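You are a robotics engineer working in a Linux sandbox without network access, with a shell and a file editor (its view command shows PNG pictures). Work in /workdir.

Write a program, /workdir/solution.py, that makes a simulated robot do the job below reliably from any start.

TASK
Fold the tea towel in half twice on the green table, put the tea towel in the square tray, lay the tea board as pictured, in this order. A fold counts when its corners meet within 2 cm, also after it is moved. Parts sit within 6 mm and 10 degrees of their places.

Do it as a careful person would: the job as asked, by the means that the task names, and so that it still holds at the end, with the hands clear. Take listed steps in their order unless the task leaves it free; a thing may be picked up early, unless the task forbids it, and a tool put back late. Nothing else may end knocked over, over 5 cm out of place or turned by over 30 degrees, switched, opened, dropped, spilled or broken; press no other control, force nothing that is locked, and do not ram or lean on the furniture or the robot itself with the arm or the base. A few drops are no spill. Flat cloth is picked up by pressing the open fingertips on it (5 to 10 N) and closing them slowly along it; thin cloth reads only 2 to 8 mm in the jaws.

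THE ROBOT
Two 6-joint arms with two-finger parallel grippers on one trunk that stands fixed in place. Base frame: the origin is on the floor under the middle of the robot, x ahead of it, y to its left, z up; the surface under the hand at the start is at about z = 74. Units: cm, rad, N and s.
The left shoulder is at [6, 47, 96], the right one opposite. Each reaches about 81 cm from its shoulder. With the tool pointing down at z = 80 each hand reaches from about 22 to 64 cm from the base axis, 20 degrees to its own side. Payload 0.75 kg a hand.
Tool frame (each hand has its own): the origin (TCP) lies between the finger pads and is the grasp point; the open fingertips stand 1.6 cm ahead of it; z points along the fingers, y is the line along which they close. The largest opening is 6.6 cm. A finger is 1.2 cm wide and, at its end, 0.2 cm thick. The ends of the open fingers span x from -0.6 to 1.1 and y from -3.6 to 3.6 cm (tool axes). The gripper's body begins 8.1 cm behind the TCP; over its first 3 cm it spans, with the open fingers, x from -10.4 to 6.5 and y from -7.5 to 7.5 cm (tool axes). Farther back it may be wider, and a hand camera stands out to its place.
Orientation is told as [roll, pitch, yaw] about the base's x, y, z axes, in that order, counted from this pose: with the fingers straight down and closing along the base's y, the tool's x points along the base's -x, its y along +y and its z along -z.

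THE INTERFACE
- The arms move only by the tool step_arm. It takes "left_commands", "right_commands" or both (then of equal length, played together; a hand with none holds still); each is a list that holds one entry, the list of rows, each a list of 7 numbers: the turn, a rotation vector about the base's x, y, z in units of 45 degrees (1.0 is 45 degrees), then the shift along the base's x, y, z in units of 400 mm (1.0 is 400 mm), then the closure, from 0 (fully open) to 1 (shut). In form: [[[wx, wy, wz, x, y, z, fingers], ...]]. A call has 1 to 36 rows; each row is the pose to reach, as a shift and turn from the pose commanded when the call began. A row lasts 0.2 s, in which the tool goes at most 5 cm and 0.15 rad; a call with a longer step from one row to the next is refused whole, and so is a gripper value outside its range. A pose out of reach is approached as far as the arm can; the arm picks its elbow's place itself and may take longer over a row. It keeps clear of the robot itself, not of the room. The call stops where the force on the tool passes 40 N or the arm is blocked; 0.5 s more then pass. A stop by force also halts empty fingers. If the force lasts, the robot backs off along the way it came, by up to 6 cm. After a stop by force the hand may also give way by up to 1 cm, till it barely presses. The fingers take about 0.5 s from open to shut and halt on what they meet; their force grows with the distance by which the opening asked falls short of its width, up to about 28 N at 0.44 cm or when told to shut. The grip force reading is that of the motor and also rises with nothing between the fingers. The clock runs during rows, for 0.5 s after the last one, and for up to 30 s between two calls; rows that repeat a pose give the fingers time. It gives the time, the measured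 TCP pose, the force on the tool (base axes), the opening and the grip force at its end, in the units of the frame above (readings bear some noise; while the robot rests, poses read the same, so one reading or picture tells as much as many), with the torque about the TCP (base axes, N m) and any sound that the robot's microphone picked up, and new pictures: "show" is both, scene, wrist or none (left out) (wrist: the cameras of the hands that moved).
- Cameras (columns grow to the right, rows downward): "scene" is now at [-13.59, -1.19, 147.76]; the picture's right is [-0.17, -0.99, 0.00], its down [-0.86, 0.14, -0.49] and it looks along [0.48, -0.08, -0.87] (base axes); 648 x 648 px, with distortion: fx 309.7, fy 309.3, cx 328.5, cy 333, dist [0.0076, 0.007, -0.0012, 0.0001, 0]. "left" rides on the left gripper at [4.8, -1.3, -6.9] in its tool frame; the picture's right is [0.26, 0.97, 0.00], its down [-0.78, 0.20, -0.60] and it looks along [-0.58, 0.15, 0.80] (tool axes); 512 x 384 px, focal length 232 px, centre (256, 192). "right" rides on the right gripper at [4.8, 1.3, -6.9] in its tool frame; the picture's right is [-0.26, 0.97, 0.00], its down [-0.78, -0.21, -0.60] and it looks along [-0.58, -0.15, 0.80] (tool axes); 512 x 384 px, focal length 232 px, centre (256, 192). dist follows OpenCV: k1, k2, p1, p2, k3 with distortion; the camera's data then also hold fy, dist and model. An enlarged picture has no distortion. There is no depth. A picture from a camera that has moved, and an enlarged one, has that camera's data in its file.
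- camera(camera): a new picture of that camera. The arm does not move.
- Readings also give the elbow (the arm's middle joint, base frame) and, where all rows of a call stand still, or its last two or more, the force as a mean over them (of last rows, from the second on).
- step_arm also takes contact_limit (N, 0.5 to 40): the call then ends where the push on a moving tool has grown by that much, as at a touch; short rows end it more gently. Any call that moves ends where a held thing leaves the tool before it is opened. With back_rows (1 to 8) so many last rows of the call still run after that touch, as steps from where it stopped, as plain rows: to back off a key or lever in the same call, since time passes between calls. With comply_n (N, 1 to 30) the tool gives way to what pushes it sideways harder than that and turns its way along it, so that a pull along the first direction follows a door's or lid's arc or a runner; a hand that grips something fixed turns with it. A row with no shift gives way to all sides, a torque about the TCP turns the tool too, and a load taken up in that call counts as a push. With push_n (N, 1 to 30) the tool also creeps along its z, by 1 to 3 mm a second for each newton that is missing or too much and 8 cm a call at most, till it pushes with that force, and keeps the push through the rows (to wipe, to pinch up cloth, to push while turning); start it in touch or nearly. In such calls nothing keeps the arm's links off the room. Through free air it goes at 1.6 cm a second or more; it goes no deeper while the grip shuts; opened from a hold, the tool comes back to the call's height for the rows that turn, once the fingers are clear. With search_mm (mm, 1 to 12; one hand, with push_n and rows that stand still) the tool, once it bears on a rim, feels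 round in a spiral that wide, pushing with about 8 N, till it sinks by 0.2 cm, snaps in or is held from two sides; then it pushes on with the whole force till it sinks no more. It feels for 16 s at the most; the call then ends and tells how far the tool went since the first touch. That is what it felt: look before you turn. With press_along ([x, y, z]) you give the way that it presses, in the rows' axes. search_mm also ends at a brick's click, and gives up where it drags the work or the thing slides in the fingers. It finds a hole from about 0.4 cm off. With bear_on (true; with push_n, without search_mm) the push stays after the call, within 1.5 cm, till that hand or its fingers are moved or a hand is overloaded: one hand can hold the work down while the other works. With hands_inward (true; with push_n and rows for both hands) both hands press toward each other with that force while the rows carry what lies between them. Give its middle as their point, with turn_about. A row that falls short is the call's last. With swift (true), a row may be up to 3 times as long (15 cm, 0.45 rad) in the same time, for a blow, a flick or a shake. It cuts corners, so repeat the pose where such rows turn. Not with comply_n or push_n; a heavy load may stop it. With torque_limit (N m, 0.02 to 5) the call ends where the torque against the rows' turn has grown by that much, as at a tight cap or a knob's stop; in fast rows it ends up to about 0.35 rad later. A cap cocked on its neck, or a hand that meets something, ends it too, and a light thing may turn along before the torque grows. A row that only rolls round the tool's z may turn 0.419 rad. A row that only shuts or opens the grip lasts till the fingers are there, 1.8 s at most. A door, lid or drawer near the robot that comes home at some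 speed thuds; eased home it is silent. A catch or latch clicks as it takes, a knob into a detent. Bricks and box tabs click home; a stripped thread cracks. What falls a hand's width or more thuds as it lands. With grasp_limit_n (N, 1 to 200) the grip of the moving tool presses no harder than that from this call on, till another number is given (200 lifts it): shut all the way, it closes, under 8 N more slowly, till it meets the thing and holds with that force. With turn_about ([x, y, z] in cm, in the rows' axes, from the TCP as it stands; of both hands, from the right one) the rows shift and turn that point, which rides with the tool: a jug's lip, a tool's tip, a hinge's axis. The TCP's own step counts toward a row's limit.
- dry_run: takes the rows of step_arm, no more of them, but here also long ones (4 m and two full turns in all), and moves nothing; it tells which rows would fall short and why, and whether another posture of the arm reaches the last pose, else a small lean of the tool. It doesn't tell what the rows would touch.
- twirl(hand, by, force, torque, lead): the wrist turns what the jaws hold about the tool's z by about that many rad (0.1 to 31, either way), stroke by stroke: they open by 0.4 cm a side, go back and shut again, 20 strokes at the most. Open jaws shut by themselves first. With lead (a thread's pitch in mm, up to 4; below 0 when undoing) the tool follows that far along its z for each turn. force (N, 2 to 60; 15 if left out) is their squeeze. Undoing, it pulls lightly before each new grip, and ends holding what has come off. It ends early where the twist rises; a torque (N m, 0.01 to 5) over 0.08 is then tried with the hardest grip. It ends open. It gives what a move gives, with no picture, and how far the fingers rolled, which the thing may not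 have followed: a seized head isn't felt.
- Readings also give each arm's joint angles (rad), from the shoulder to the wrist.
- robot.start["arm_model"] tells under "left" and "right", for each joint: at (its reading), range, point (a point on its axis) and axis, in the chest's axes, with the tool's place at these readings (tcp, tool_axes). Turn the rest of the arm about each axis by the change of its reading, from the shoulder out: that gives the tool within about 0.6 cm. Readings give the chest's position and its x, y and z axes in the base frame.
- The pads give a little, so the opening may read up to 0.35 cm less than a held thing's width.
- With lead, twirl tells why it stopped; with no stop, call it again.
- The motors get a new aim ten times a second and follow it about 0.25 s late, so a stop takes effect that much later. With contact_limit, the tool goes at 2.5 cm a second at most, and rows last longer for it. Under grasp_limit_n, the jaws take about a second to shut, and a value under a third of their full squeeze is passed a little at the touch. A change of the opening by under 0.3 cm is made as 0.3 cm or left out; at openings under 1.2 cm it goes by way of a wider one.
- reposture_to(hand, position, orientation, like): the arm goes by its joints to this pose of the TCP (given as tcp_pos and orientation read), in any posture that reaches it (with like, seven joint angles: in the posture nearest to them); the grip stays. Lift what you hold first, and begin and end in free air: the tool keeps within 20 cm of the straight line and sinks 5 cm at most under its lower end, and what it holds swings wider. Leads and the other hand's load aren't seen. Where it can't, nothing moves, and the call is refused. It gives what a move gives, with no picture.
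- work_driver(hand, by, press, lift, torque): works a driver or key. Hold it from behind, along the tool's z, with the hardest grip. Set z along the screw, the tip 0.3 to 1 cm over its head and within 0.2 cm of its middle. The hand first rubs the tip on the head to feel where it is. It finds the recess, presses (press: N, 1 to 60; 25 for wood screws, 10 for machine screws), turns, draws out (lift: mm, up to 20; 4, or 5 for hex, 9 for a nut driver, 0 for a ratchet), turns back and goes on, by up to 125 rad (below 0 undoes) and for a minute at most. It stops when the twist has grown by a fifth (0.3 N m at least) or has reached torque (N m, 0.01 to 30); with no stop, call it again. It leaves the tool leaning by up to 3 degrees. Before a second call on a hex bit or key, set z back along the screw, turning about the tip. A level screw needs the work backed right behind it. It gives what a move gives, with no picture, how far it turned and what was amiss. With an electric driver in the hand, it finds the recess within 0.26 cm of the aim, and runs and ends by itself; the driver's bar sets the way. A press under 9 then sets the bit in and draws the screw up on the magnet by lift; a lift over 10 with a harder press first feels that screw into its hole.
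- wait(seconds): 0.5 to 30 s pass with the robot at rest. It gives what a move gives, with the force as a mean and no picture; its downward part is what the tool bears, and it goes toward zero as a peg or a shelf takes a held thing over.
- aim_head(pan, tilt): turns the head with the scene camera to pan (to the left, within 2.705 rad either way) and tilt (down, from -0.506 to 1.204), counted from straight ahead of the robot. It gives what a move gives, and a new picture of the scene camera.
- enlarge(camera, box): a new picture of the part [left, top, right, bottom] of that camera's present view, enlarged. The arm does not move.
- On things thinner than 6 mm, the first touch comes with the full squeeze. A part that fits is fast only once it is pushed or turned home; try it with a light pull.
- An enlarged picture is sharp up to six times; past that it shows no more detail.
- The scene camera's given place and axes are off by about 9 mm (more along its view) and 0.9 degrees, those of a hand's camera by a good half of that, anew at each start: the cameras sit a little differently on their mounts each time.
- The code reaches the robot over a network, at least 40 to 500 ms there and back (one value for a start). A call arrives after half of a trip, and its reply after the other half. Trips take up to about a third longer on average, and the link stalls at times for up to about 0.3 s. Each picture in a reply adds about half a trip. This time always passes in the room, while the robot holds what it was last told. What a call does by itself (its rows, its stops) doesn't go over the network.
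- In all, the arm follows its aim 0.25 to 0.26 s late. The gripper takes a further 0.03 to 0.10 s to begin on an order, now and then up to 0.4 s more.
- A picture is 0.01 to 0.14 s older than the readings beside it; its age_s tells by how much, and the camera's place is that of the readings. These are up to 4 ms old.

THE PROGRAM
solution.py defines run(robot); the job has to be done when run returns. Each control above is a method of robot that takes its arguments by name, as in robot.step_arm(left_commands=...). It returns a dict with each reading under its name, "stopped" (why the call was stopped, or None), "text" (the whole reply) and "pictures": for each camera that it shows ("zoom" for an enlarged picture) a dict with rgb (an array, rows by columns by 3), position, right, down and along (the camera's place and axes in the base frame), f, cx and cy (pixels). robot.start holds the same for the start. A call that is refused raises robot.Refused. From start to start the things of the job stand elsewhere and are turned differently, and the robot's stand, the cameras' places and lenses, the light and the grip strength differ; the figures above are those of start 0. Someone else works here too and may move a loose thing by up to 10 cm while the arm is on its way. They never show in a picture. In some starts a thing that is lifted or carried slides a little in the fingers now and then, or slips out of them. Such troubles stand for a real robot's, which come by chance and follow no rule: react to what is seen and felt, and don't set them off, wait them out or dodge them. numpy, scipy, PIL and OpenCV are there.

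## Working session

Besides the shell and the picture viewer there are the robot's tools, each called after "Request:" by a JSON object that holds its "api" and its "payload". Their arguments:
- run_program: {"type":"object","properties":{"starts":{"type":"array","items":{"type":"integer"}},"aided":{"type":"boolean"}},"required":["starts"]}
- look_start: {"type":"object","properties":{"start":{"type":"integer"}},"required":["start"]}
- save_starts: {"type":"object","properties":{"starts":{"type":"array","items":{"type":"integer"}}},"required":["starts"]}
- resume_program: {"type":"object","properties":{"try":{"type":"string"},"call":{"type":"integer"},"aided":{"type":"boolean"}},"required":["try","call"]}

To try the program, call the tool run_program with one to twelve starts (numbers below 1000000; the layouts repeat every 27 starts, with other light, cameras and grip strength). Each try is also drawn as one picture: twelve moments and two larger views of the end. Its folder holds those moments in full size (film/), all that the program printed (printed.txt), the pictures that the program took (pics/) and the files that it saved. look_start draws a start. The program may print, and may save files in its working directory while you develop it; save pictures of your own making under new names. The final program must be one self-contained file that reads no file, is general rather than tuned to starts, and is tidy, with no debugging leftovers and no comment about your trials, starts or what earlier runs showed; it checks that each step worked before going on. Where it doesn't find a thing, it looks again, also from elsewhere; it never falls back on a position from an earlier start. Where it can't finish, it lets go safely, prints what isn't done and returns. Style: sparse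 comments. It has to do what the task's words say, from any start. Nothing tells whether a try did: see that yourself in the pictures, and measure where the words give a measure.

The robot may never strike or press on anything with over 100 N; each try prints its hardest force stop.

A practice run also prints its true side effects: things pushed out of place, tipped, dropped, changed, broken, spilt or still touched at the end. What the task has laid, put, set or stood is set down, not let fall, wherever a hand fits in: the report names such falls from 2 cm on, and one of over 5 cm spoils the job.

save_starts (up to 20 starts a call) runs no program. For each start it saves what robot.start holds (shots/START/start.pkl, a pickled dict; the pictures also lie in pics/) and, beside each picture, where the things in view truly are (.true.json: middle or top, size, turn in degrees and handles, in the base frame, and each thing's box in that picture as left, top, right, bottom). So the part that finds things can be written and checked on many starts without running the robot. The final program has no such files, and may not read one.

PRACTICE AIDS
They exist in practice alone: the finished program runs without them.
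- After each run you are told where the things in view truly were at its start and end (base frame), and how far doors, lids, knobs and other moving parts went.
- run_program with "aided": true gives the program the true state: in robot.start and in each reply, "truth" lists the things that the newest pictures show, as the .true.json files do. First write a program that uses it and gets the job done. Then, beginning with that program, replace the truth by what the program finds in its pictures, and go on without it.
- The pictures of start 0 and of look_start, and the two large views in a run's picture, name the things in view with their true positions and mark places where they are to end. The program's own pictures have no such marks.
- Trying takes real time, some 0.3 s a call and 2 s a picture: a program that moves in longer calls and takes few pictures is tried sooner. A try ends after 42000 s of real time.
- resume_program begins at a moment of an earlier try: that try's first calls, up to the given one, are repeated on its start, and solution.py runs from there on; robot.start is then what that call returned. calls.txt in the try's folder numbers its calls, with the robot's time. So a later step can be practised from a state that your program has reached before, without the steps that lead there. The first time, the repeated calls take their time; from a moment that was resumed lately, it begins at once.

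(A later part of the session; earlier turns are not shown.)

View /workdir/pics/a.png

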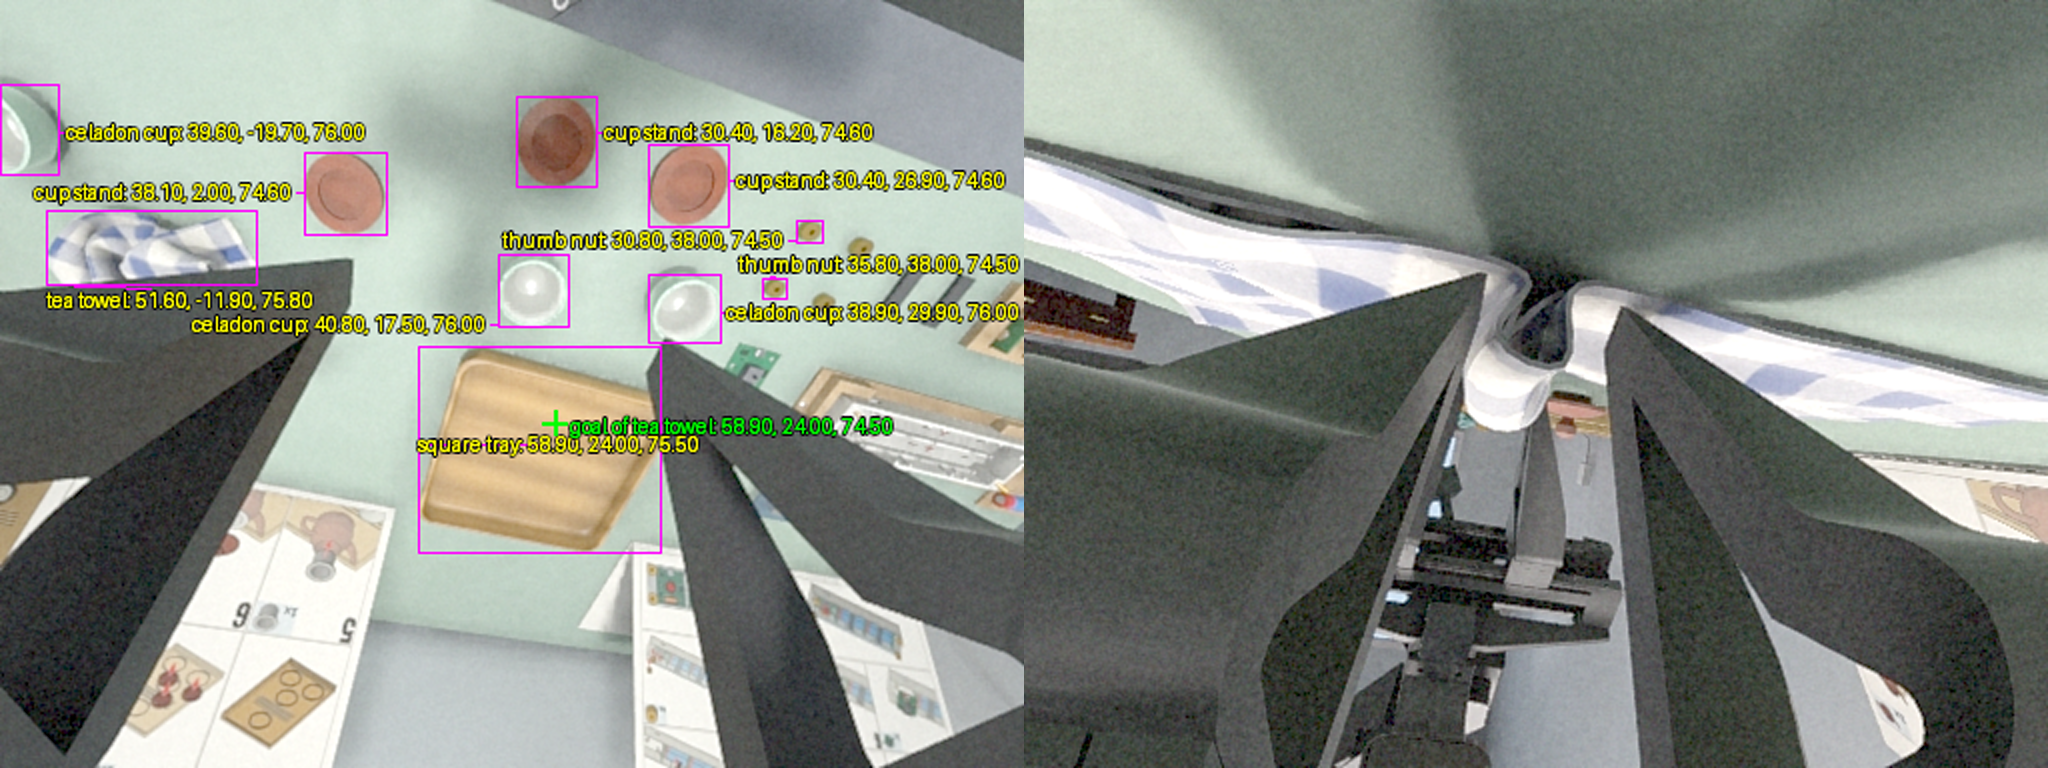

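```bash
cd /workdir && wc -l src/*.py exp/t3.py exp/e14.py exp/dev.py && cat src/h_folder.py
```

```text
   461 src/a_core.py
   195 src/b_board.py
   129 src/c_things.py
   175 src/d_scene.py
   133 src/e_porter.py
   266 src/f_hands.py
   185 src/g_cloth.py
   718 src/h_folder.py
    41 exp/t3.py
    82 exp/e14.py
   103 exp/dev.py
  2488 total


# ---------------------------------------------------------------- handling the towel

PAD = np.array([0.5, 0.0, TIP])
SIDE = {"left": 1, "right": -1}
AHEAD = np.array([1.0, 0.0])
PRESSING = {"press_along": [0, 0, -1]}
PITCHES = np.radians([0, 12, 22, 30, 36, 42, 48, 54, -12, -22, -30])
CARRY_PITCHES = np.radians([12, 22, 30, 36, 42, 47])
TRAIL = 9.0
DRIFT = 0.6
INSET = 3.6
TAKE = 5.6
V = {"strokes": ((6.6, 2.6), (6.6, 2.6)), "last": 6.0, "pitch": 0.78, "inset": 1.6, "legs": 7.3, "gentle": 0}


def touching(point, axes):
    return point - axes @ PAD, axes


def holding(hand, xy, height, yaw, lean=np.zeros(2)):
    """The pose with the fingertips at a point, leant along a vector and as much farther out as the reach needs."""
    point = at(xy, TABLE + height)
    leans = lean + np.arange(0, 1.3, 0.01)[:, None] * heading(bearing(hand, point))
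    fingers = at(unit(leans) * np.sin(norm(leans))[:, None], -np.cos(norm(leans)))
    stretch = norm(point - (HAND_LENGTH + TIP) * fingers - SHOULDER[hand])
    lean = leans[np.argmin(np.maximum(stretch - 2 * norm(leans), 56.6))]
    return touching(point, tool(yaw, norm(lean), angle_of(lean)))


def hand_gap(step):
    left, right = (position + gripper_points(4.0)[0] @ axes.T for position, axes in step.values())
    return cdist(left, right).min()


def inward_lean(span):
    """How far two hands have to lean toward each other to pinch a span apart without touching."""
    return np.clip(1.0 - 0.034 * span, 0.25, 0.75)


def blend(first, last, part):
    return first + part * (last - first)


@dataclass
class Grip:
    """A place to pinch the cloth. The fingers close across the yaw and lean along it."""
    xy: np.ndarray
    yaw: float
    pitch: float = 0.0
    tilt: float = 0.0
    floor: float = TABLE

    def pose(self, height=0.0):
        axes = turn(self.tilt * at(heading(self.yaw), 0.0)) @ tool(self.yaw, self.pitch, self.yaw)
        return touching(at(self.xy, self.floor + height + 0.6 * abs(np.sin(self.pitch))), axes)

    @property
    def lean(self):
        return self.pitch * heading(self.yaw)


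def poses(grips, height=0.0):
    return {hand: grip.pose(height) for hand, grip in grips.items()}


def together(left, right, gap=2.8):
    """Join the costed grips of two hands into pairs that keep clear of each other, the best first."""
    pairs = sorted(((a + b, {"left": one, "right": two}) for a, one in left for b, two in right), key=lambda pair: pair[0])
    return (pair for pair in pairs if hand_gap(poses(pair[1])) > gap)


class Folder:
    """Spreads the towel, folds it twice and lays it in the tray."""

    def __init__(self, rig, scene, porter):
        self.rig, self.scene, self.porter = rig, scene, porter
        self.place = scene.folding_place()
        self.home = self.place - 2.3 * AHEAD
        elbow_room = np.array([self.place[0] - 7, max(self.place[1], -5), 0])
        self.zone = within(at(self.place, 0.0), FOLDING_SIZE, MAP.xy) | within(elbow_room, np.array([22, 30]), MAP.xy)
        self.room = self.free = self.edge = self.fin = None

    def prepare(self, area=False):
        """Look over the table, clear the folding place and see how the towel lies."""
        self.scene.survey()
        self.porter.clear(self.zone | area)
        self.map_room()
        if not self.scene.towel.any():
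            raise Trouble("the towel is not in sight")
        return self.look(MAP.outline(self.scene.towel))

    def map_room(self):
        heights = self.scene.heights(towel=0)
        self.room = Room(heights)
        self.free = MAP.distance_to((heights > TABLE) | ~self.scene.ground)
        self.edge = self.scene.front_edge(self.place[1])

    def crowding(self, middle, size):
        """What it costs to let the towel cover a rectangle that comes near other things or the table's edge."""
        return 5 * max(0, 1.5 - self.free[within(at(middle, 0.0), np.array(size), MAP.xy)].min()) ** 2

    def look(self, points, margin=3.0, floor=TABLE):
        view = self.rig.look("scene", at(points, floor), margin)
        middle = (np.min(points, 0) + np.max(points, 0)) / 2
        return Cloth(view, middle, floor, grown(self.scene.pixels_of_things(view), 3), self.scene.ground)

    def effort(self, steps, opening=4.0, apart=2.4):
        """What a series of poses of one or both hands costs; infinite if one is blocked or out of reach."""
        worst = max(strain(hand, *pose) for step in steps for hand, pose in step.items())
        if worst > 1:
            return np.inf
        spare = min(self.room.spare(*pose, opening) for step in steps for pose in step.values())
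        gap = min(hand_gap(step) for step in steps) if len(steps[0]) == 2 else np.inf
        if spare < 0.1 or gap < apart:
            return np.inf
        return 1.5 * worst ** 2 + 3 * max(0, 1 - spare) + 0.5 * max(0, 4 - gap)

    def grips_at(self, hand, xy, yaw, turns=(0.0,), pitches=PITCHES, tilt=0.0, floor=TABLE):
        """The ways to pinch at a point with their costs, the best first."""
        grips = [(Grip(xy, yaw + turned, pitch, tilt, floor), 1.5 * abs(turned) + abs(pitch)) for turned in turns for pitch in pitches]
        ways = [(cost + self.effort([{hand: grip.pose()}]), grip) for grip, cost in grips]
        return sorted((way for way in ways if way[0] < np.inf), key=lambda way: way[0])

    def follow(self, steps, **options):
        """Go through poses; tells whether that went undisturbed."""
        return not self.rig.move({hand: [(*step[hand], None) for step in steps] for hand in steps[0]}, **options)

    def lift(self, steps):
        """Go through poses after a pinch. The first one takes the pressure off, so that the others are met."""
        return self.follow(steps[:1], speed=1.5) and self.follow(steps[1:], speed=2.5, spin=0.09)

    def tips(self, hand):
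        position, axes = self.rig.pose(hand)
        return position + axes @ PAD

    def holds(self, hand):
        return self.rig.closure[hand] == 1 and 0.08 < self.rig.opening(hand) < 2.0

    def hover(self, grips, width):
        near = all(norm(self.rig.position(hand) - grip.pose()[0]) < 8 for hand, grip in grips.items())
        self.rig.move({hand: [(*grip.pose(height), width) for height in (15, 4)[near:]] for hand, grip in grips.items()})

    def press(self, grips, push):
        """Bring the fingertips down on the cloth; tells whether nothing was in the way."""
        aims = {hand: replace(grip, xy=grip.xy - DRIFT * heading(bearing(hand, grip.xy))) for hand, grip in grips.items()}
        if not all(self.follow([poses(aims, height)], rows=2) for height in (2, 0.7)):
            return False
        self.rig.move({hand: [(None, None, None)] for hand in grips}, rows=5, push_n=push, **PRESSING)
        return all(self.tips(hand)[2] < grip.floor + 2.6 for hand, grip in grips.items())

    def press_true(self, grips, push):
        """Press on the cloth, again with a better aim if the fingertips came down beside their places."""
        rig, aims = self.rig, dict(grips)
        for left in (2, 1, 0):
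            if not self.press(aims, push):
                return False
            misses = {hand: self.tips(hand)[:2] - grips[hand].xy for hand in aims}
            aims = {hand: replace(aim, xy=aim.xy - 0.8 * misses[hand]) for hand, aim in aims.items()
                    if np.hypot(misses[hand] @ left_of(heading(aim.yaw)), 0.5 * misses[hand] @ heading(aim.yaw)) > 0.22}
            if not aims or not left:
                return True
            self.follow([{hand: (rig.position(hand) + 3 * UP, rig.axes(hand)) for hand in aims}], rows=2)

    def gather(self, grips, width, narrow):
        """Press the open fingertips on the cloth and close them part way; gives the grips on the ridge that this raises."""
        rig = self.rig
        self.hover(grips, width)
        if not self.press_true(grips, 6.0):
            return None
        before = {hand: self.tips(hand)[:2] for hand in grips}
        rig.move({hand: [(None, None, narrow)] for hand in grips}, rows=int(3 + width - narrow), push_n=6.0, grasp_limit_n=200, **PRESSING)
        return {hand: replace(grip, xy=grip.xy + self.tips(hand)[:2] - before[hand]) for hand, grip in grips.items()}

    def pinch(self, grips, width, least=0.08, attempts=3):
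        """Press the open fingertips on the cloth and close them, till they hold at least some thickness."""
        rig = self.rig
        self.hover(grips, width)
        empty = grips
        for attempt in range(attempts):
            if not self.press(empty, 6.0 + attempt):
                return False
            for _ in range(3):
                if not rig.move({hand: [(None, None, 0.0)] for hand in empty}, rows=int(2 + 1.2 * width), push_n=6.0 + attempt, grasp_limit_n=200, **PRESSING):
                    break
            empty = {hand: grip for hand, grip in empty.items() if not self.holds(hand) or rig.opening(hand) < least}
            if not empty:
                break
            rig.move({hand: [(rig.position(hand) + 3 * UP, None, None), (None, None, width + 0.4 * (attempt + 1))]
                      for hand in empty}, rows=2)
        return not empty

    def release(self, hands, width=3.0, sweep=np.zeros(2)):
        """Open the fingers, moving by sweep meanwhile, and take the hands away."""
        rig = self.rig
        dips = {hand: width / 2 * abs(rig.axes(hand)[2, 1]) for hand in hands}
        rig.move({hand: [(rig.position(hand) + at(sweep, dips[hand]), None, width)] for hand in hands}, rows=4)
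        self.leave(hands)

    def unpinch(self, sweep):
        """Open the fingers while they press on the cloth and sweep on, which irons out what they held."""
        rig = self.rig
        ends = {hand: rig.position(hand) + at(sweep, 0.0) for hand in HANDS}
        low = [hand for hand in HANDS if self.tips(hand)[2] < TABLE + 2
               and self.room.spare(ends[hand] - (self.tips(hand)[2] - TABLE - 0.5) * UP, rig.axes(hand), 4.0) > 0.3]
        if len(low) < 2:
            rig.move({hand: [(None, None, 3.0)] for hand in HANDS if hand not in low}, rows=4)
        if low:
            rig.move({hand: [(None, None, None)] for hand in low}, rows=4, push_n=3.0, **PRESSING)
            rig.move({hand: [(ends[hand] + (rig.position(hand) - ends[hand]) * UP, None, 4.0)] for hand in low},
                     rows=6, push_n=3.0, **PRESSING)
        self.leave(HANDS)

    def leave(self, hands):
        rig = self.rig
        rig.move({hand: [(rig.position(hand) + 3 * UP - 3 * rig.axes(hand)[:, 2], None, None)] for hand in hands}, rows=2)
        rig.park()

    def put_down(self):
        """Lay down whatever the hands still hold, on the folding place."""
        rig = self.rig
        hands = [hand for hand in HANDS if self.holds(hand)]
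        if len(hands) == 1 and self.tips(hands[0])[2] > TABLE + 8:
            rig.park([other(hands[0])])
            return self.trail(hands[0])
        if hands:
            rig.move({hand: [(rig.position(hand) - max(self.tips(hand)[2] - TABLE - 2, 0) * UP, None, None)]
                      for hand in hands}, speed=2.5)
        return self.release(HANDS)

    # ------------------------------------------------------------ spreading

    def fetch(self, cloth):
        """Press on the crumpled towel and slide it to where both hands reach all round it."""
        goal = np.array([self.place[0] + 1, np.clip(0, self.place[1] - 5, self.place[1] + 5)])
        ways = [(cost + self.effort([{hand: replace(grip, xy=goal).pose()}]), hand, grip) for hand in HANDS
                for cost, grip in self.grips_at(hand, cloth.middle, bearing(hand, cloth.middle), (0.0, -0.3, 0.3))[:4]]
        cost, hand, grip = min(ways, key=lambda way: way[0], default=(np.inf,) * 3)
        if cost == np.inf or norm(goal - cloth.middle) < 4:
            return False
        self.hover({hand: grip}, JAW)
        if self.press({hand: grip}, 3.0):
            self.rig.go(hand, at(goal - cloth.middle, 0.0) + self.rig.position(hand), speed=1.0, push_n=3.0, **PRESSING)
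        self.leave([hand])
        return True

    def trail(self, hand):
        """Let the towel hang from one hand and draw it out across the folding place."""
        yaw = bearing(hand, self.place)
        lift = [{hand: holding(hand, blend(self.tips(hand)[:2], self.place, 0.7), 33, yaw)}]
        strokes = [[{hand: holding(hand, self.place + along * direction, height, yaw)}
                    for along, height in ((-12, 38), (-12, 38), (-9, 29), (-1, 19), (7, 9), (11, 4), (11, 1.5))]
                   for direction in heading(np.arange(0.4, 6.3, np.pi / 4))]
        if self.follow(lift, speed=3):
            self.follow(min(strokes, key=self.effort), speed=2.2)
        self.release([hand])

    def spread_by_one(self, cloth, attempt):
        """Draw the towel out by a corner, or by what looks most like one."""
        ways = []
        for index, bend, match in cloth.tips:
            xy = cloth.outline[index] + (4.5 if match > 0.9 else 2.5) * left_of(cloth.tangents[index])
            for hand in HANDS:
                for cost, grip in self.grips_at(hand, xy, bearing(hand, xy), (0.0, -0.6, 0.6))[:1]:
                    ways.append((0.1 * cost - match - 0.1 * bend - 0.3 * (match > 0.9), hand, grip))
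        if not ways:
            raise Trouble("the towel is out of reach")
        _, hand, grip = sorted(ways, key=lambda way: way[0])[attempt % 3 % len(ways)]
        if self.pinch({hand: grip}, 3.6):
            above = holding(hand, blend(grip.xy, cloth.middle, 0.6), 18, grip.yaw, grip.lean)
            self.follow([{hand: grip.pose(4)}, {hand: above}], speed=2.5)
        self.put_down()

    def hanging(self, ahead, height, span, tilt=0.0):
        """Both hands holding the towel across the folding place, some way ahead of its middle."""
        return {hand: holding(hand, self.place + [ahead, side * span / 2], height, -side * np.pi / 2,
                              [tilt, -side * inward_lean(span)]) for hand, side in SIDE.items()}

    def lifting(self, grips, middle):
        """From the pinches up to where the towel hangs free, across the folding place."""
        centre = (grips["left"].xy + grips["right"].xy) / 2
        chord = grips["left"].xy - grips["right"].xy
        span, spin = norm(chord) - 0.6, wrap(np.pi / 2 - angle_of(chord))
        steps = [poses(grips, 3)]
        for xy, height, part in ((blend(centre, middle, 0.3), 10, 0.05), (blend(centre, middle, 0.7), 18, 0.2),
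                                 (blend(middle, self.place, 0.2), 24, 0.4), (blend(middle, self.place, 0.5), 28, 0.6),
                                 (blend(middle, self.place, 0.8), 30, 0.8), (self.place, 30, 1.0)):
            across = heading(angle_of(chord) + part * spin)
< truncated lines 303-481 >
... 1 and not self.swivel(cloth, 1 if 3 in cloth.ears else -1):
            return False
        if min(cloth.ears) > 1:
            cloth = self.prepare()
        near, far = cloth.corners[:2], cloth.corners[:1:-1]
        way = min(max(x + 3.8 - self.scene.front_edge(y) for x, y in near[[k for k in cloth.ears if k < 2] or [0, 1]]), 16)
        sides = [blend(near, near[::-1], 0.15), blend(far, far[::-1], 0.15)]
        if any(self.drag(blend(*sides, part), [[-way * AHEAD]] * 2) for part in (0.25, 0.35, 0.45)):
            cloth = self.prepare()
            far = cloth.outline[[np.argmax(cloth.outline @ [1, side]) for side in (1, -1)]]
            self.drag(far + 5 * unit(cloth.middle - far), [[(self.place[0] + 9.7 - far[:, 0].mean() + 3.5) * AHEAD]] * 2)
        return True

    def lies_flat(self, cloth, leniency):
        if cloth.area < 0.9 * TOWEL ** 2 or cloth.ears and leniency < 2:
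            return False
        _, stray, lack = cloth.flaws(TOWEL, TOWEL)
        slack = TOWEL - norm(cloth.ends - np.roll(cloth.ends, 1, 0))
        return slack.max() < 0.9 * leniency and stray < 1.2 * leniency and lack < 1.3 * leniency

    def retrieve(self, cloth):
        """Take the towel back out of the tray."""
        floor = TRAY_FLOOR
        ways = [way for part in (0.0, 0.25) for point in blend(cloth.middle, cloth.corners, part)
                for way in self.grips_at("left", point, bearing("left", point), (0.0, -0.6, 0.6), floor=floor)[:1]]
        if not ways:
            raise Trouble("the towel is out of reach")
        grip = min(ways, key=lambda way: way[0])[1]
        if self.pinch({"left": grip}, 3.6):
            self.lift([{"left": grip.pose(3)}, {"left": holding("left", grip.xy, 30, grip.yaw, grip.lean)}])
        self.put_down()

    def spread(self):
        cloth = self.prepare()
        for _ in range(3):
            if within(self.scene.tray, TRAY_SIZE, cloth.middle):
                self.retrieve(cloth)
                cloth = self.prepare()
        if cloth.area < 0.6 * TOWEL ** 2 and self.fetch(cloth):
            cloth = self.prepare()
        for attempt in range(10):
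            tried = {}
            for _ in range(7):
                if self.lies_flat(cloth, 1 + 0.1 * attempt) or not cloth.is_open or not self.cure(cloth, tried):
                    break
                cloth = self.prepare()
            if self.lies_flat(cloth, 1.4 + 0.15 * attempt):
                return cloth
            plan = self.plan_spreading(cloth, bool(cloth.ears) and "comb" in tried, 8.0 * np.clip(attempt - 1, 0, 2))
            if plan:
                self.spread_by_two(cloth, *plan)
            else:
                self.spread_by_one(cloth, attempt)
            cloth = self.prepare()
        raise Trouble("the towel could not be spread")

    # ------------------------------------------------------------ folding

    def halving(self, grips, span, strip, far, bow, tilt):
        """Lift the towel by its middle line, turn that till one hand is ahead and lay both halves down to its left."""
        near = other(far)
        centre, chord = (grips[near].xy + grips[far].xy) / 2, grips[far].xy - grips[near].xy

        def step(xy, height, part, back=0.0):
            yaw = blend(angle_of(chord), 0.0, part)
            return {hand: holding(hand, xy + SIDE[hand] * SIDE[far] * span / 2 * heading(yaw), height, yaw,
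                                  blend(grips[hand].lean, bow * (hand == near) * heading(yaw), part) + [0, back])
                    for hand in HANDS}

        start = strip + [0, 14.5]
        lift = [step(centre, height, 0) for height in (3, 10, 16.5)]
        lift += [step(blend(centre, start, part), 16.5, part) for part in (*np.linspace(0.1, 1, 10), 1, 1)]
        stroke = ((13, 14.5, 0), (3.5, 10.2, 0.2), (-1, 6.4, 0.6), (-5, 3, 1), (-6.1, 1.0, 1))
        return lift, [step(strip + [0, y], height, 1, share * tilt) for y, height, share in stroke]

    def plan_halving(self, cloth, far):
        middles, across = cloth.middle_line()
        ways = {hand: self.grips_at(hand, middle + 1.9 * SIDE[hand] * across + (0.25 - 0.15 * SIDE[far]) * left_of(across),
                                    angle_of(-SIDE[far] * across)) for hand, middle in zip(HANDS, middles)}
        plans = [(np.inf,) * 3]
        for cost, grips in islice(together(**ways), 1):
            for ahead, aside in product((0, 2), np.arange(-8, 12.1, 2)):
                strip = self.home + [ahead, aside]
                later = np.mean([min(self.plan_ridge(strip + [[0, 7 + miss], [0, -7 + miss]], np.array([0, -1.0]))[0], 20)
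                                 for miss in (-1, 1.5)])
                later += self.crowding(strip + [0, 3], (TOWEL, 20)) + 0.05 * abs(aside) + 0.2 * ahead
                for bow, tilt in product((0.4, 0.15), (0.6, 0.2)):
                    lift, lay = self.halving(grips, TOWEL - 3.5, strip, far, bow, tilt)
                    upright = sum(0.6 - min(axes[1, 2], 0.6) for _, axes in lay[-1].values())
                    plans.append((cost + self.effort(lift + lay, 3.0) + later - bow + 1.5 * upright, grips, (strip, far, bow, tilt)))
        return min(plans, key=lambda plan: plan[0])

    def fold_once(self, cloth, order=("right", "left")):
        for far in order:
            cost, grips, way = self.plan_halving(cloth, far)
            if cost < 16:
                break
        if cost < np.inf and self.pinch(grips, 3.6):
            lift, lay = self.halving(grips, self.span() + 0.6, *way)
            if self.lift(lift) and self.follow(lay, speed=1.8):
                self.release(HANDS, 3.0, np.array([0, -1.3]))
                return True
        self.put_down()
        return False

    def quartering(self, grips, span, crease):
        """Lift the halved towel by its middle line and draw it out toward a crease, both halves trailing.

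        The hands tilt as far back as they can: that keeps the layers from shifting on each other as they bend.
        """
        centre, yaw = (grips["left"].xy + grips["right"].xy) / 2, grips["left"].yaw
        pitches = {hand: min(grip.pitch, 0.75) for hand, grip in grips.items()}

        def step(xy, height, tilt=0.0, yaw=-np.pi / 2):
            both = {hand: Grip(xy - side * span / 2 * heading(yaw), yaw + np.pi * (side < 0), pitches[hand], -side * tilt)
                    .pose(height) for hand, side in SIDE.items()}
            hard = max(strain(hand, *pose) for hand, pose in both.items()) > 0.7
            return step(xy, height, tilt - 0.05) if hard and tilt > 0 else both

        scale, end = V["legs"] / 10.8, crease - (10.8 - V["legs"]) * AHEAD
        start, top = end - 19 * scale * AHEAD, V["legs"] + 3.5
        lift = [poses(grips, 2)] + [step(blend(centre, [centre[0], start[1]], part), share * top, yaw=yaw) for share, part in ((0.6, 0.1), (1, 0.4))]
        lift += [step(start, top)] * 3
        stroke = ((-17.5, 11.6, 0), (-11.5, 9.2, 0.3), (-7.5, 7.3, 0.7), (-3.5, 5.3, 1.0), (-1.2, 2.8, 0.8), (0, 0.7, 0.55))
        return lift, [self.raised(step(end + scale * ahead * AHEAD, scale * height, tilt)) for ahead, height, tilt in stroke]

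    def plan_ridge(self, middles, across):
        """The cost and the grips of the second fold."""
        plans = []
        for less, pitch in product((0.0, 0.06, 0.12, 0.2), (0.5, 0.6, 0.7, 0.8)):
            grips = {"left": Grip(middles[0] + V["inset"] * across - 0.3 * AHEAD, angle_of(across), V["pitch"] - less),
                     "right": Grip(middles[1] - 1.9 * across - 0.45 * AHEAD, angle_of(-across), pitch)}
            plans.append((self.effort([poses(grips)], JAW, 1.5) + 20 * less + 3 * (pitch - 0.5), grips))
            if plans[-1][0] < 3:
                break
        return min(plans, key=lambda plan: plan[0])

    def fold_again(self, cloth):
        """Raise a ridge in both layers, take it at both ends and fold along it."""
        middles, across = cloth.middle_line()
        taking, grips = self.plan_ridge(middles, across)
        plans = []
        for ahead in (-3.5, -2.0, -0.5, 1.5):
            for aside in np.arange(-6, 13, 3):
                crease = self.place + [ahead, aside]
                later = min(self.plan_drawing(crease - 6 * AHEAD, AHEAD, hasty=True)[0], 20)
                lift, lay = self.quartering(grips, norm(grips["left"].xy - grips["right"].xy), crease)
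                later += self.crowding(crease - 7 * AHEAD, (16, 15)) + 0.1 * abs(ahead + 0.5)
                plans.append((self.effort(lift + lay, 1.0, 1.0) + later, crease))
        cost, crease = min(plans, key=lambda plan: plan[0])
        grips = taking + cost < np.inf and self.take_ridge(grips)
        if grips:
            lift, lay = self.quartering(grips, (self.tips("right") - self.tips("left"))[:2] @ across + 0.5, crease)
            if self.lift(lift) and self.follow(lay, speed=1.8):
                self.fin = (self.tips("left") + self.tips("right"))[:2] / 2 + (10.8 - V["legs"]) * AHEAD
                self.release(HANDS, 3.0, 1.3 * AHEAD)
                return True
        self.put_down()
        return False

    def take_ridge(self, grips):
        rig = self.rig
        for width, narrow in V["strokes"]:
            grips = grips and self.gather(grips, width, narrow)
            self.follow([{hand: (rig.position(hand) + 2.5 * UP, rig.axes(hand)) for hand in HANDS}], rows=2)
        grips = grips and self.gather(grips, V["last"], 2.0 if V["gentle"] else 0.0)
        if V["gentle"]:
            rig.move({"right": [(None, None, 0.0)]}, rows=4, push_n=6.0, **PRESSING)
            rig.move({"left": [(None, None, 0.0)]}, rows=8, push_n=1.0, grasp_limit_n=V["gentle"], **PRESSING)
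        return grips

    def square_up(self, cloth):
        """Stretch the diagonal that makes the halves come to lie evenly on each other."""
        pair = cloth.ends[[3, 1]]
        outward, slack = unit(pair[0] - pair[1]), TOWEL * np.sqrt(2) - norm(pair[0] - pair[1])
        if norm(pair[0] - pair[1]) > norm(cloth.ends[0] - cloth.ends[2]) + 0.6:
            return False
        both = np.array([outward, -outward])
        return any(self.drag(pair - inset * both, (slack / 2 + 1.0) * both[:, None]) for inset in (3, 5, 7))

    # ------------------------------------------------------------ into the tray

    def drawing(self, grip, outward, onward, swing):
        """Draw the folded towel by its crease, like a trailer, over the tray's rim till it lies along onward.

        Gives the poses, the patch of table that the towel sweeps, and how sharply it turns.
        """
        first, last = grip.xy - TRAIL * outward, self.scene.tray[:2] + (5.3 - TRAIL) * onward
        t, reach = np.linspace(0, 1, 18)[:, None], swing * norm(last - first)
        axle = ((1 - t) ** 2 * ((1 + 2 * t) * first + 3 * t * reach * outward)
                + t ** 2 * ((3 - 2 * t) * last - 1.2 * (1 - t) * norm(last - first) * onward))
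        facing = np.vstack([outward, unit(np.gradient(axle, axis=0))[1:-1], onward])
        way = axle + TRAIL * facing
        to_go = np.cumsum(norm(np.diff(way, axis=0, append=way[-1:]))[::-1])[::-1]
        heights = np.interp(to_go, [0, 2.5, 10, 22, 29], [1.3, 2.5, 5.8, 6.0, 2.5])
        tilts = np.interp(to_go, [0, 4, 0.6 * to_go[0], to_go[0]], [0.1, 0.4, 0.4, 0.0])
        turns = np.unwrap(wrap(angle_of(facing) - angle_of(outward)))
        pitches = np.linspace(grip.pitch, min(grip.pitch, 0.6), len(way))
        steps = [{"left": holding("left", xy, height, yaw, pitch * heading(yaw) + tilt * along)}
                 for xy, along, yaw, height, pitch, tilt in zip(way, facing, grip.yaw + turns, heights, pitches, tilts)]
        swept = np.zeros(MAP.shape, np.uint8)
        for middle, along in zip(way - 5.3 * facing, facing):
            fill_hull(swept, np.stack(MAP.index(on_board(np.append(middle, angle_of(along)), 17 * SQUARE))[::-1], 1))
        return steps, swept > 0, np.abs(np.diff(turns)).sum()

    def plan_drawing(self, middle, outward, hasty=False):
        """The best way into the tray for the folded towel: its cost, the grip, the poses, the patch swept, the last heading."""
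        scene = self.scene
        things = [MAP.index(thing.foot) + (thing.kind.span,) for thing in scene.loose]
        plans = [(np.inf,) * 5]
        ways = [(cost + 1.5 * aside + 20 * (tilt + 0.28), grip) for aside, tilt in product((0, 1.5, 3), (-0.28, -0.1))
                for cost, grip in self.grips_at("left", middle + TAKE * outward + aside * left_of(outward),
                                                angle_of(-left_of(outward)), pitches=CARRY_PITCHES, tilt=tilt)]
        for cost, grip in sorted(ways, key=lambda way: way[0])[:1 if hasty else 3]:
            for askew in (0.0, 0.25, 0.7) if hasty else (-0.3, -0.15, 0.0, 0.2, 0.35, 0.7, 1.25, 1.55):
                for swing in (0.3,) if hasty else (0.15, 0.3, 0.45):
                    onward = heading(np.pi / 2 + wrap(4 * scene.tray[2]) / 4 - askew)
                    steps, swept, turning = self.drawing(grip, outward, onward, swing)
                    gap = MAP.distance_to(swept)
                    hindrance = 2 * sum(gap[row, column] < span for row, column, span in things)
                    hindrance += 0.5 * np.sum(swept & (scene.clutter > TABLE + 1)) + 0.02 * np.sum(swept & ~scene.ground)
                    fit = 1.5 * np.sin(2 * askew) ** 4 + 0.8 * turning + 2 * abs(swing - 0.3)
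                    plans.append((cost + self.effort(steps, 1.0) + hindrance + fit, grip, steps, swept, onward))
        return min(plans, key=lambda plan: plan[0])

    def to_tray(self, cloth):
        """Take the crease by its faces while it still stands up, else with a pinch, and draw the towel into the tray."""
        for standing in (True, False):
            for cleared in (False, True):
                near_left, near_right, far_right, far_left = cloth.corners
                outward = left_of(unit(near_right - near_left))
                middle = cloth.corners.mean(0)
                middle += (((near_left + near_right) / 2 - middle) @ outward + 7.2) * outward
                miss = self.fin + (0.3 - TAKE) * outward - middle
                middle += (standing and norm(miss) < 3) * (miss @ outward) * outward
                cost, grip, steps, swept, onward = self.plan_drawing(middle, outward)
                if cost == np.inf:
                    raise Trouble("there is no way to the tray")
                if cleared or not self.porter.standing_in(swept):
                    break
                cloth = self.prepare(swept)
            grip = replace(grip, floor=TABLE - 2.2 * grip.tilt) if standing else replace(grip, tilt=-0.05)
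            if self.pinch({"left": grip}, 5.0, 0.3, 1 if standing else 3):
                if self.lift(steps):
                    self.release(["left"], 2.8, 1.4 * onward)
                    return True
                break
            self.release(["left"])
            cloth = self.prepare()
        self.put_down()
        return False
```

```bash
cd /workdir && sed -n 245,430p src/h_folder.py
```

```text
        self.leave([hand])
        return True

    def trail(self, hand):
        """Let the towel hang from one hand and draw it out across the folding place."""
        yaw = bearing(hand, self.place)
        lift = [{hand: holding(hand, blend(self.tips(hand)[:2], self.place, 0.7), 33, yaw)}]
        strokes = [[{hand: holding(hand, self.place + along * direction, height, yaw)}
                    for along, height in ((-12, 38), (-12, 38), (-9, 29), (-1, 19), (7, 9), (11, 4), (11, 1.5))]
                   for direction in heading(np.arange(0.4, 6.3, np.pi / 4))]
        if self.follow(lift, speed=3):
            self.follow(min(strokes, key=self.effort), speed=2.2)
        self.release([hand])

    def spread_by_one(self, cloth, attempt):
        """Draw the towel out by a corner, or by what looks most like one."""
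        ways = []
        for index, bend, match in cloth.tips:
            xy = cloth.outline[index] + (4.5 if match > 0.9 else 2.5) * left_of(cloth.tangents[index])
            for hand in HANDS:
                for cost, grip in self.grips_at(hand, xy, bearing(hand, xy), (0.0, -0.6, 0.6))[:1]:
                    ways.append((0.1 * cost - match - 0.1 * bend - 0.3 * (match > 0.9), hand, grip))
        if not ways:
            raise Trouble("the towel is out of reach")
        _, hand, grip = sorted(ways, key=lambda way: way[0])[attempt % 3 % len(ways)]
        if self.pinch({hand: grip}, 3.6):
            above = holding(hand, blend(grip.xy, cloth.middle, 0.6), 18, grip.yaw, grip.lean)
            self.follow([{hand: grip.pose(4)}, {hand: above}], speed=2.5)
        self.put_down()

    def hanging(self, ahead, height, span, tilt=0.0):
        """Both hands holding the towel across the folding place, some way ahead of its middle."""
        return {hand: holding(hand, self.place + [ahead, side * span / 2], height, -side * np.pi / 2,
                              [tilt, -side * inward_lean(span)]) for hand, side in SIDE.items()}

    def lifting(self, grips, middle):
        """From the pinches up to where the towel hangs free, across the folding place."""
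        centre = (grips["left"].xy + grips["right"].xy) / 2
        chord = grips["left"].xy - grips["right"].xy
        span, spin = norm(chord) - 0.6, wrap(np.pi / 2 - angle_of(chord))
        steps = [poses(grips, 3)]
        for xy, height, part in ((blend(centre, middle, 0.3), 10, 0.05), (blend(centre, middle, 0.7), 18, 0.2),
                                 (blend(middle, self.place, 0.2), 24, 0.4), (blend(middle, self.place, 0.5), 28, 0.6),
                                 (blend(middle, self.place, 0.8), 30, 0.8), (self.place, 30, 1.0)):
            across = heading(angle_of(chord) + part * spin)
            steps.append({})
            for hand, side in SIDE.items():
                grip = grips[hand]
                yaw = grip.yaw + part * (spin + wrap(-side * np.pi / 2 - spin - grip.yaw))
                lean = blend(grip.lean, -side * inward_lean(span) * across, min(1, 2 * part))
                steps[-1][hand] = holding(hand, xy + side * span / 2 * across, height, yaw, lean)
        return steps

    def raised(self, step):
        """A step with each hand lifted a little where it would touch something."""
        rises = np.arange(0, 3.6, 0.5)
        return {hand: (position + next((rise for rise in rises if self.room.spare(position + rise * UP, axes, 3.0) > 0.3), 0) * UP, axes)
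                for hand, (position, axes) in step.items()}

    def laying(self, span, sense):
        """The cost and the poses of a stroke that lays the hanging towel down, as long as the hands reach.

        Coming down, the hands point onward and go back a little, so that the hem does not get under the towel.
        """
        drop = TOWEL - INSET - 1.7
        parts = np.array([0, 0, 0.04, 0.17, 0.35, 0.58, 0.78, 0.9, 1.03, 1.02, 0.96])
        heights = (drop + 5, drop + 5, drop + 2.8, drop, drop - 3.7, drop - 8.2, 10.5, 7.5, 4.2, 2.2, 0.9)
        tilts = sense * np.array([0, 0, 0, 0, 0, 0.15, 0.35, 0.55, 0.7, 0.65, 0.1])
        edge = self.edge - self.place[0]
        ends = sense * np.array([-17, 9.3])
        best = np.inf, None
        for shift, share in product((0, 1.5, 3, 4.5, 7, 10), (1.0, 0.5)):
            first, last = np.maximum(ends - shift, np.minimum(ends, edge + (0.5 if sense > 0 else 8.5)))
            level = [self.hanging(ahead, height, span, tilt)
                     for ahead, height, tilt in zip(blend(first, last, parts), heights, share * tilts)]
            steps = list(map(self.raised, level))
            cost = self.effort(steps, 3.0) + 0.2 * shift + 0.6 * (np.ptp(ends) - abs(last - first)) + 3 * (1 - share)
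            cost += 0.6 * sum(steps[-1][hand][0][2] - level[-1][hand][0][2] for hand in HANDS)
            best = (cost, steps) if cost < best[0] else best
            if best[0] < 0.2 * shift + 1.5:
                break
        return best

    def plan_spreading(self, cloth, flip=False, crosswise=0.0):
        """The best way to lift the towel with both hands: the grips, the sense of the stroke, whether it is taut."""
        @cache
        def ways(hand, index, sector):
            xy = cloth.outline[index] + INSET * left_of(cloth.tangents[index])
            return self.grips_at(hand, xy, sector * 0.05, (0.0, -0.25, 0.25, -0.5, 0.5))[:16]

        strokes = {sense: self.laying(18.0, sense)[0] + 2.5 * (sense < 0) for sense in (1, -1)}
        best, plan = -np.inf, None
        for worth, first, second, taut in islice(cloth.pairs(crosswise), 120):
            if worth < best + 2:
                break
            along = angle_of(cloth.outline[second] - cloth.outline[first])
            yaws = along + np.clip(wrap(angle_of(cloth.tangents[[first, second]]) - along), -0.5, 0.5) + [0, np.pi]
            for side, hands in ((1, HANDS[::-1]), (-1, HANDS)):
                if side * np.sin(along) < -0.35:
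                    continue
                sense = -side if flip else side
                choices = {hand: ways(hand, index, round(yaw / 0.05)) for hand, index, yaw in zip(hands, (first, second), yaws)}
                for cost, grips in islice(together(**choices), 3):
                    cost += self.effort(self.lifting(grips, cloth.middle), 0.5) + strokes[sense] - min(strokes.values())
                    if worth - cost > best:
                        best, plan = worth - cost, (grips, sense, taut)
        return plan

    def span(self):
        return norm(self.tips("left") - self.tips("right"))

    def stretch(self):
        """Draw the hands apart till the cloth between them holds them back."""
        span = self.span()
        while span < 23 and all(map(self.holds, HANDS)):
            before = span
            stopped = not self.follow([self.hanging(0, 30, span + 2)], rows=3)
            span = self.span()
            if stopped or span < before + 1.0:
                return span - 1.0
        return span

    def spread_by_two(self, cloth, grips, sense, taut):
        """Lift the towel with both hands and lay it down in one stroke that smooths it."""
        if self.pinch(grips, 3.4) and self.lift(self.lifting(grips, cloth.middle)):
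            _, stroke = self.laying(self.span() if taut else self.stretch(), sense)
            if stroke and all(map(self.holds, HANDS)) and self.follow(stroke, speed=2.2):
                return self.unpinch(3.0 * sense * AHEAD)
        return self.put_down()

    def touches(self, hand, xy, floor=TABLE):
        """The ways to press a fingertip on a point with their costs, the best first."""
        return self.grips_at(hand, xy, bearing(hand, xy), (0.0, -0.4, 0.4, -0.8, 0.8), floor=floor)

    def slide(self, grips, shifts):
        """Press fingertips on the cloth and slide each through its shifts."""
        rig = self.rig
        self.hover(grips, 0.8)
        if self.press(grips, 3.0):
            ways = {hand: rig.position(hand) + at(np.atleast_2d(shifts[hand]), 0.0) for hand in grips}
            speed = np.clip(max(np.abs(shift).max() for shift in shifts.values()) / 10, 0.5, 1.2)
            rig.move({hand: [(point, None, None) for point in way] for hand, way in ways.items()},
                     speed=speed, push_n=3.0, **PRESSING)
        self.leave(list(grips))

    def smooth(self, cloth, tried):
        """Pull the ends of a side apart that lie too near to each other; tells whether there is such a side."""
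        ends = cloth.ends.copy()
        ends[cloth.ears] = cloth.corners[cloth.ears]
        points = ends + (2.2 + 2 * np.isin(range(4), cloth.ears))[:, None] * unit(cloth.middle - ends)
        touches = [{hand: self.touches(hand, point)[:12] for hand in HANDS} for point in points]
        plans = []
        for first, second in permutations(range(4), 2):
            slack = TOWEL - min(norm(ends[first] - ends[second]), norm(cloth.corners[first] - cloth.corners[second]) + 0.2)
            outward, side = unit(points[first] - points[second]), frozenset((first, second))
            if (first - second) % 2 == 0 or not 0.7 + 0.8 * bool(cloth.ears) < slack < tried.get(side, np.inf) - 0.3:
                continue
            for cost, grips in islice(together(touches[first]["left"], touches[second]["right"], 4.0), int(outward[1] > -0.5)):
                shifts = {hand: sense * (slack / 2 + 1.3) * outward for hand, sense in SIDE.items()}
                plans.append((0.3 * cost - slack, side, slack, grips, shifts))
            for hand in HANDS if slack > 1.5 else ():
                for cost, grip in touches[first][hand][:1]:
                    plans.append((6 + 0.3 * cost - 0.5 * (outward @ AHEAD), side, slack, {hand: grip}, {hand: min(slack + 1, 6) * outward}))
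        for _, side, slack, grips, shifts in sorted(plans, key=lambda plan: plan[0]):
            if self.effort([{hand: replace(grip, xy=grip.xy + 0.6 * shifts[hand]).pose() for hand, grip in grips.items()}], 0.8) < np.inf:
                tried[side] = slack
                self.slide(grips, shifts)
                return True
        return False

    def rub(self, cloth, ear):
        """Roll out a corner that is turned over on top, while the other hand holds the towel down."""
        corner = cloth.corners[ear]
        outward, lack = unit(corner - cloth.middle), norm(cloth.outline - corner).min()
        shift = (2 * lack + 1) * outward
        plans = []
        for hand, turned in product(HANDS, (0.0, -0.3, 0.3)):
            start, pin = corner - (2 * lack - 0.3) * outward, corner - 25 * heading(angle_of(outward) + turned)
            ways = {hand: [(cost + self.effort([{hand: replace(grip, xy=start + 0.7 * shift).pose()}], 0.8), grip)
                           for cost, grip in self.touches(hand, start)[:25]], other(hand): self.touches(other(hand), pin)[:12]}
            plans += [(cost + 3 * abs(turned), hand, grips) for cost, grips in islice(together(**ways, gap=4.0), 1) if cost < np.inf]
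        for _, hand, grips in sorted(plans, key=lambda plan: plan[0])[:1]:
            self.slide(grips, {hand: shift, other(hand): np.zeros(2)})
        return bool(plans)

    def cure(self, cloth, tried):
```

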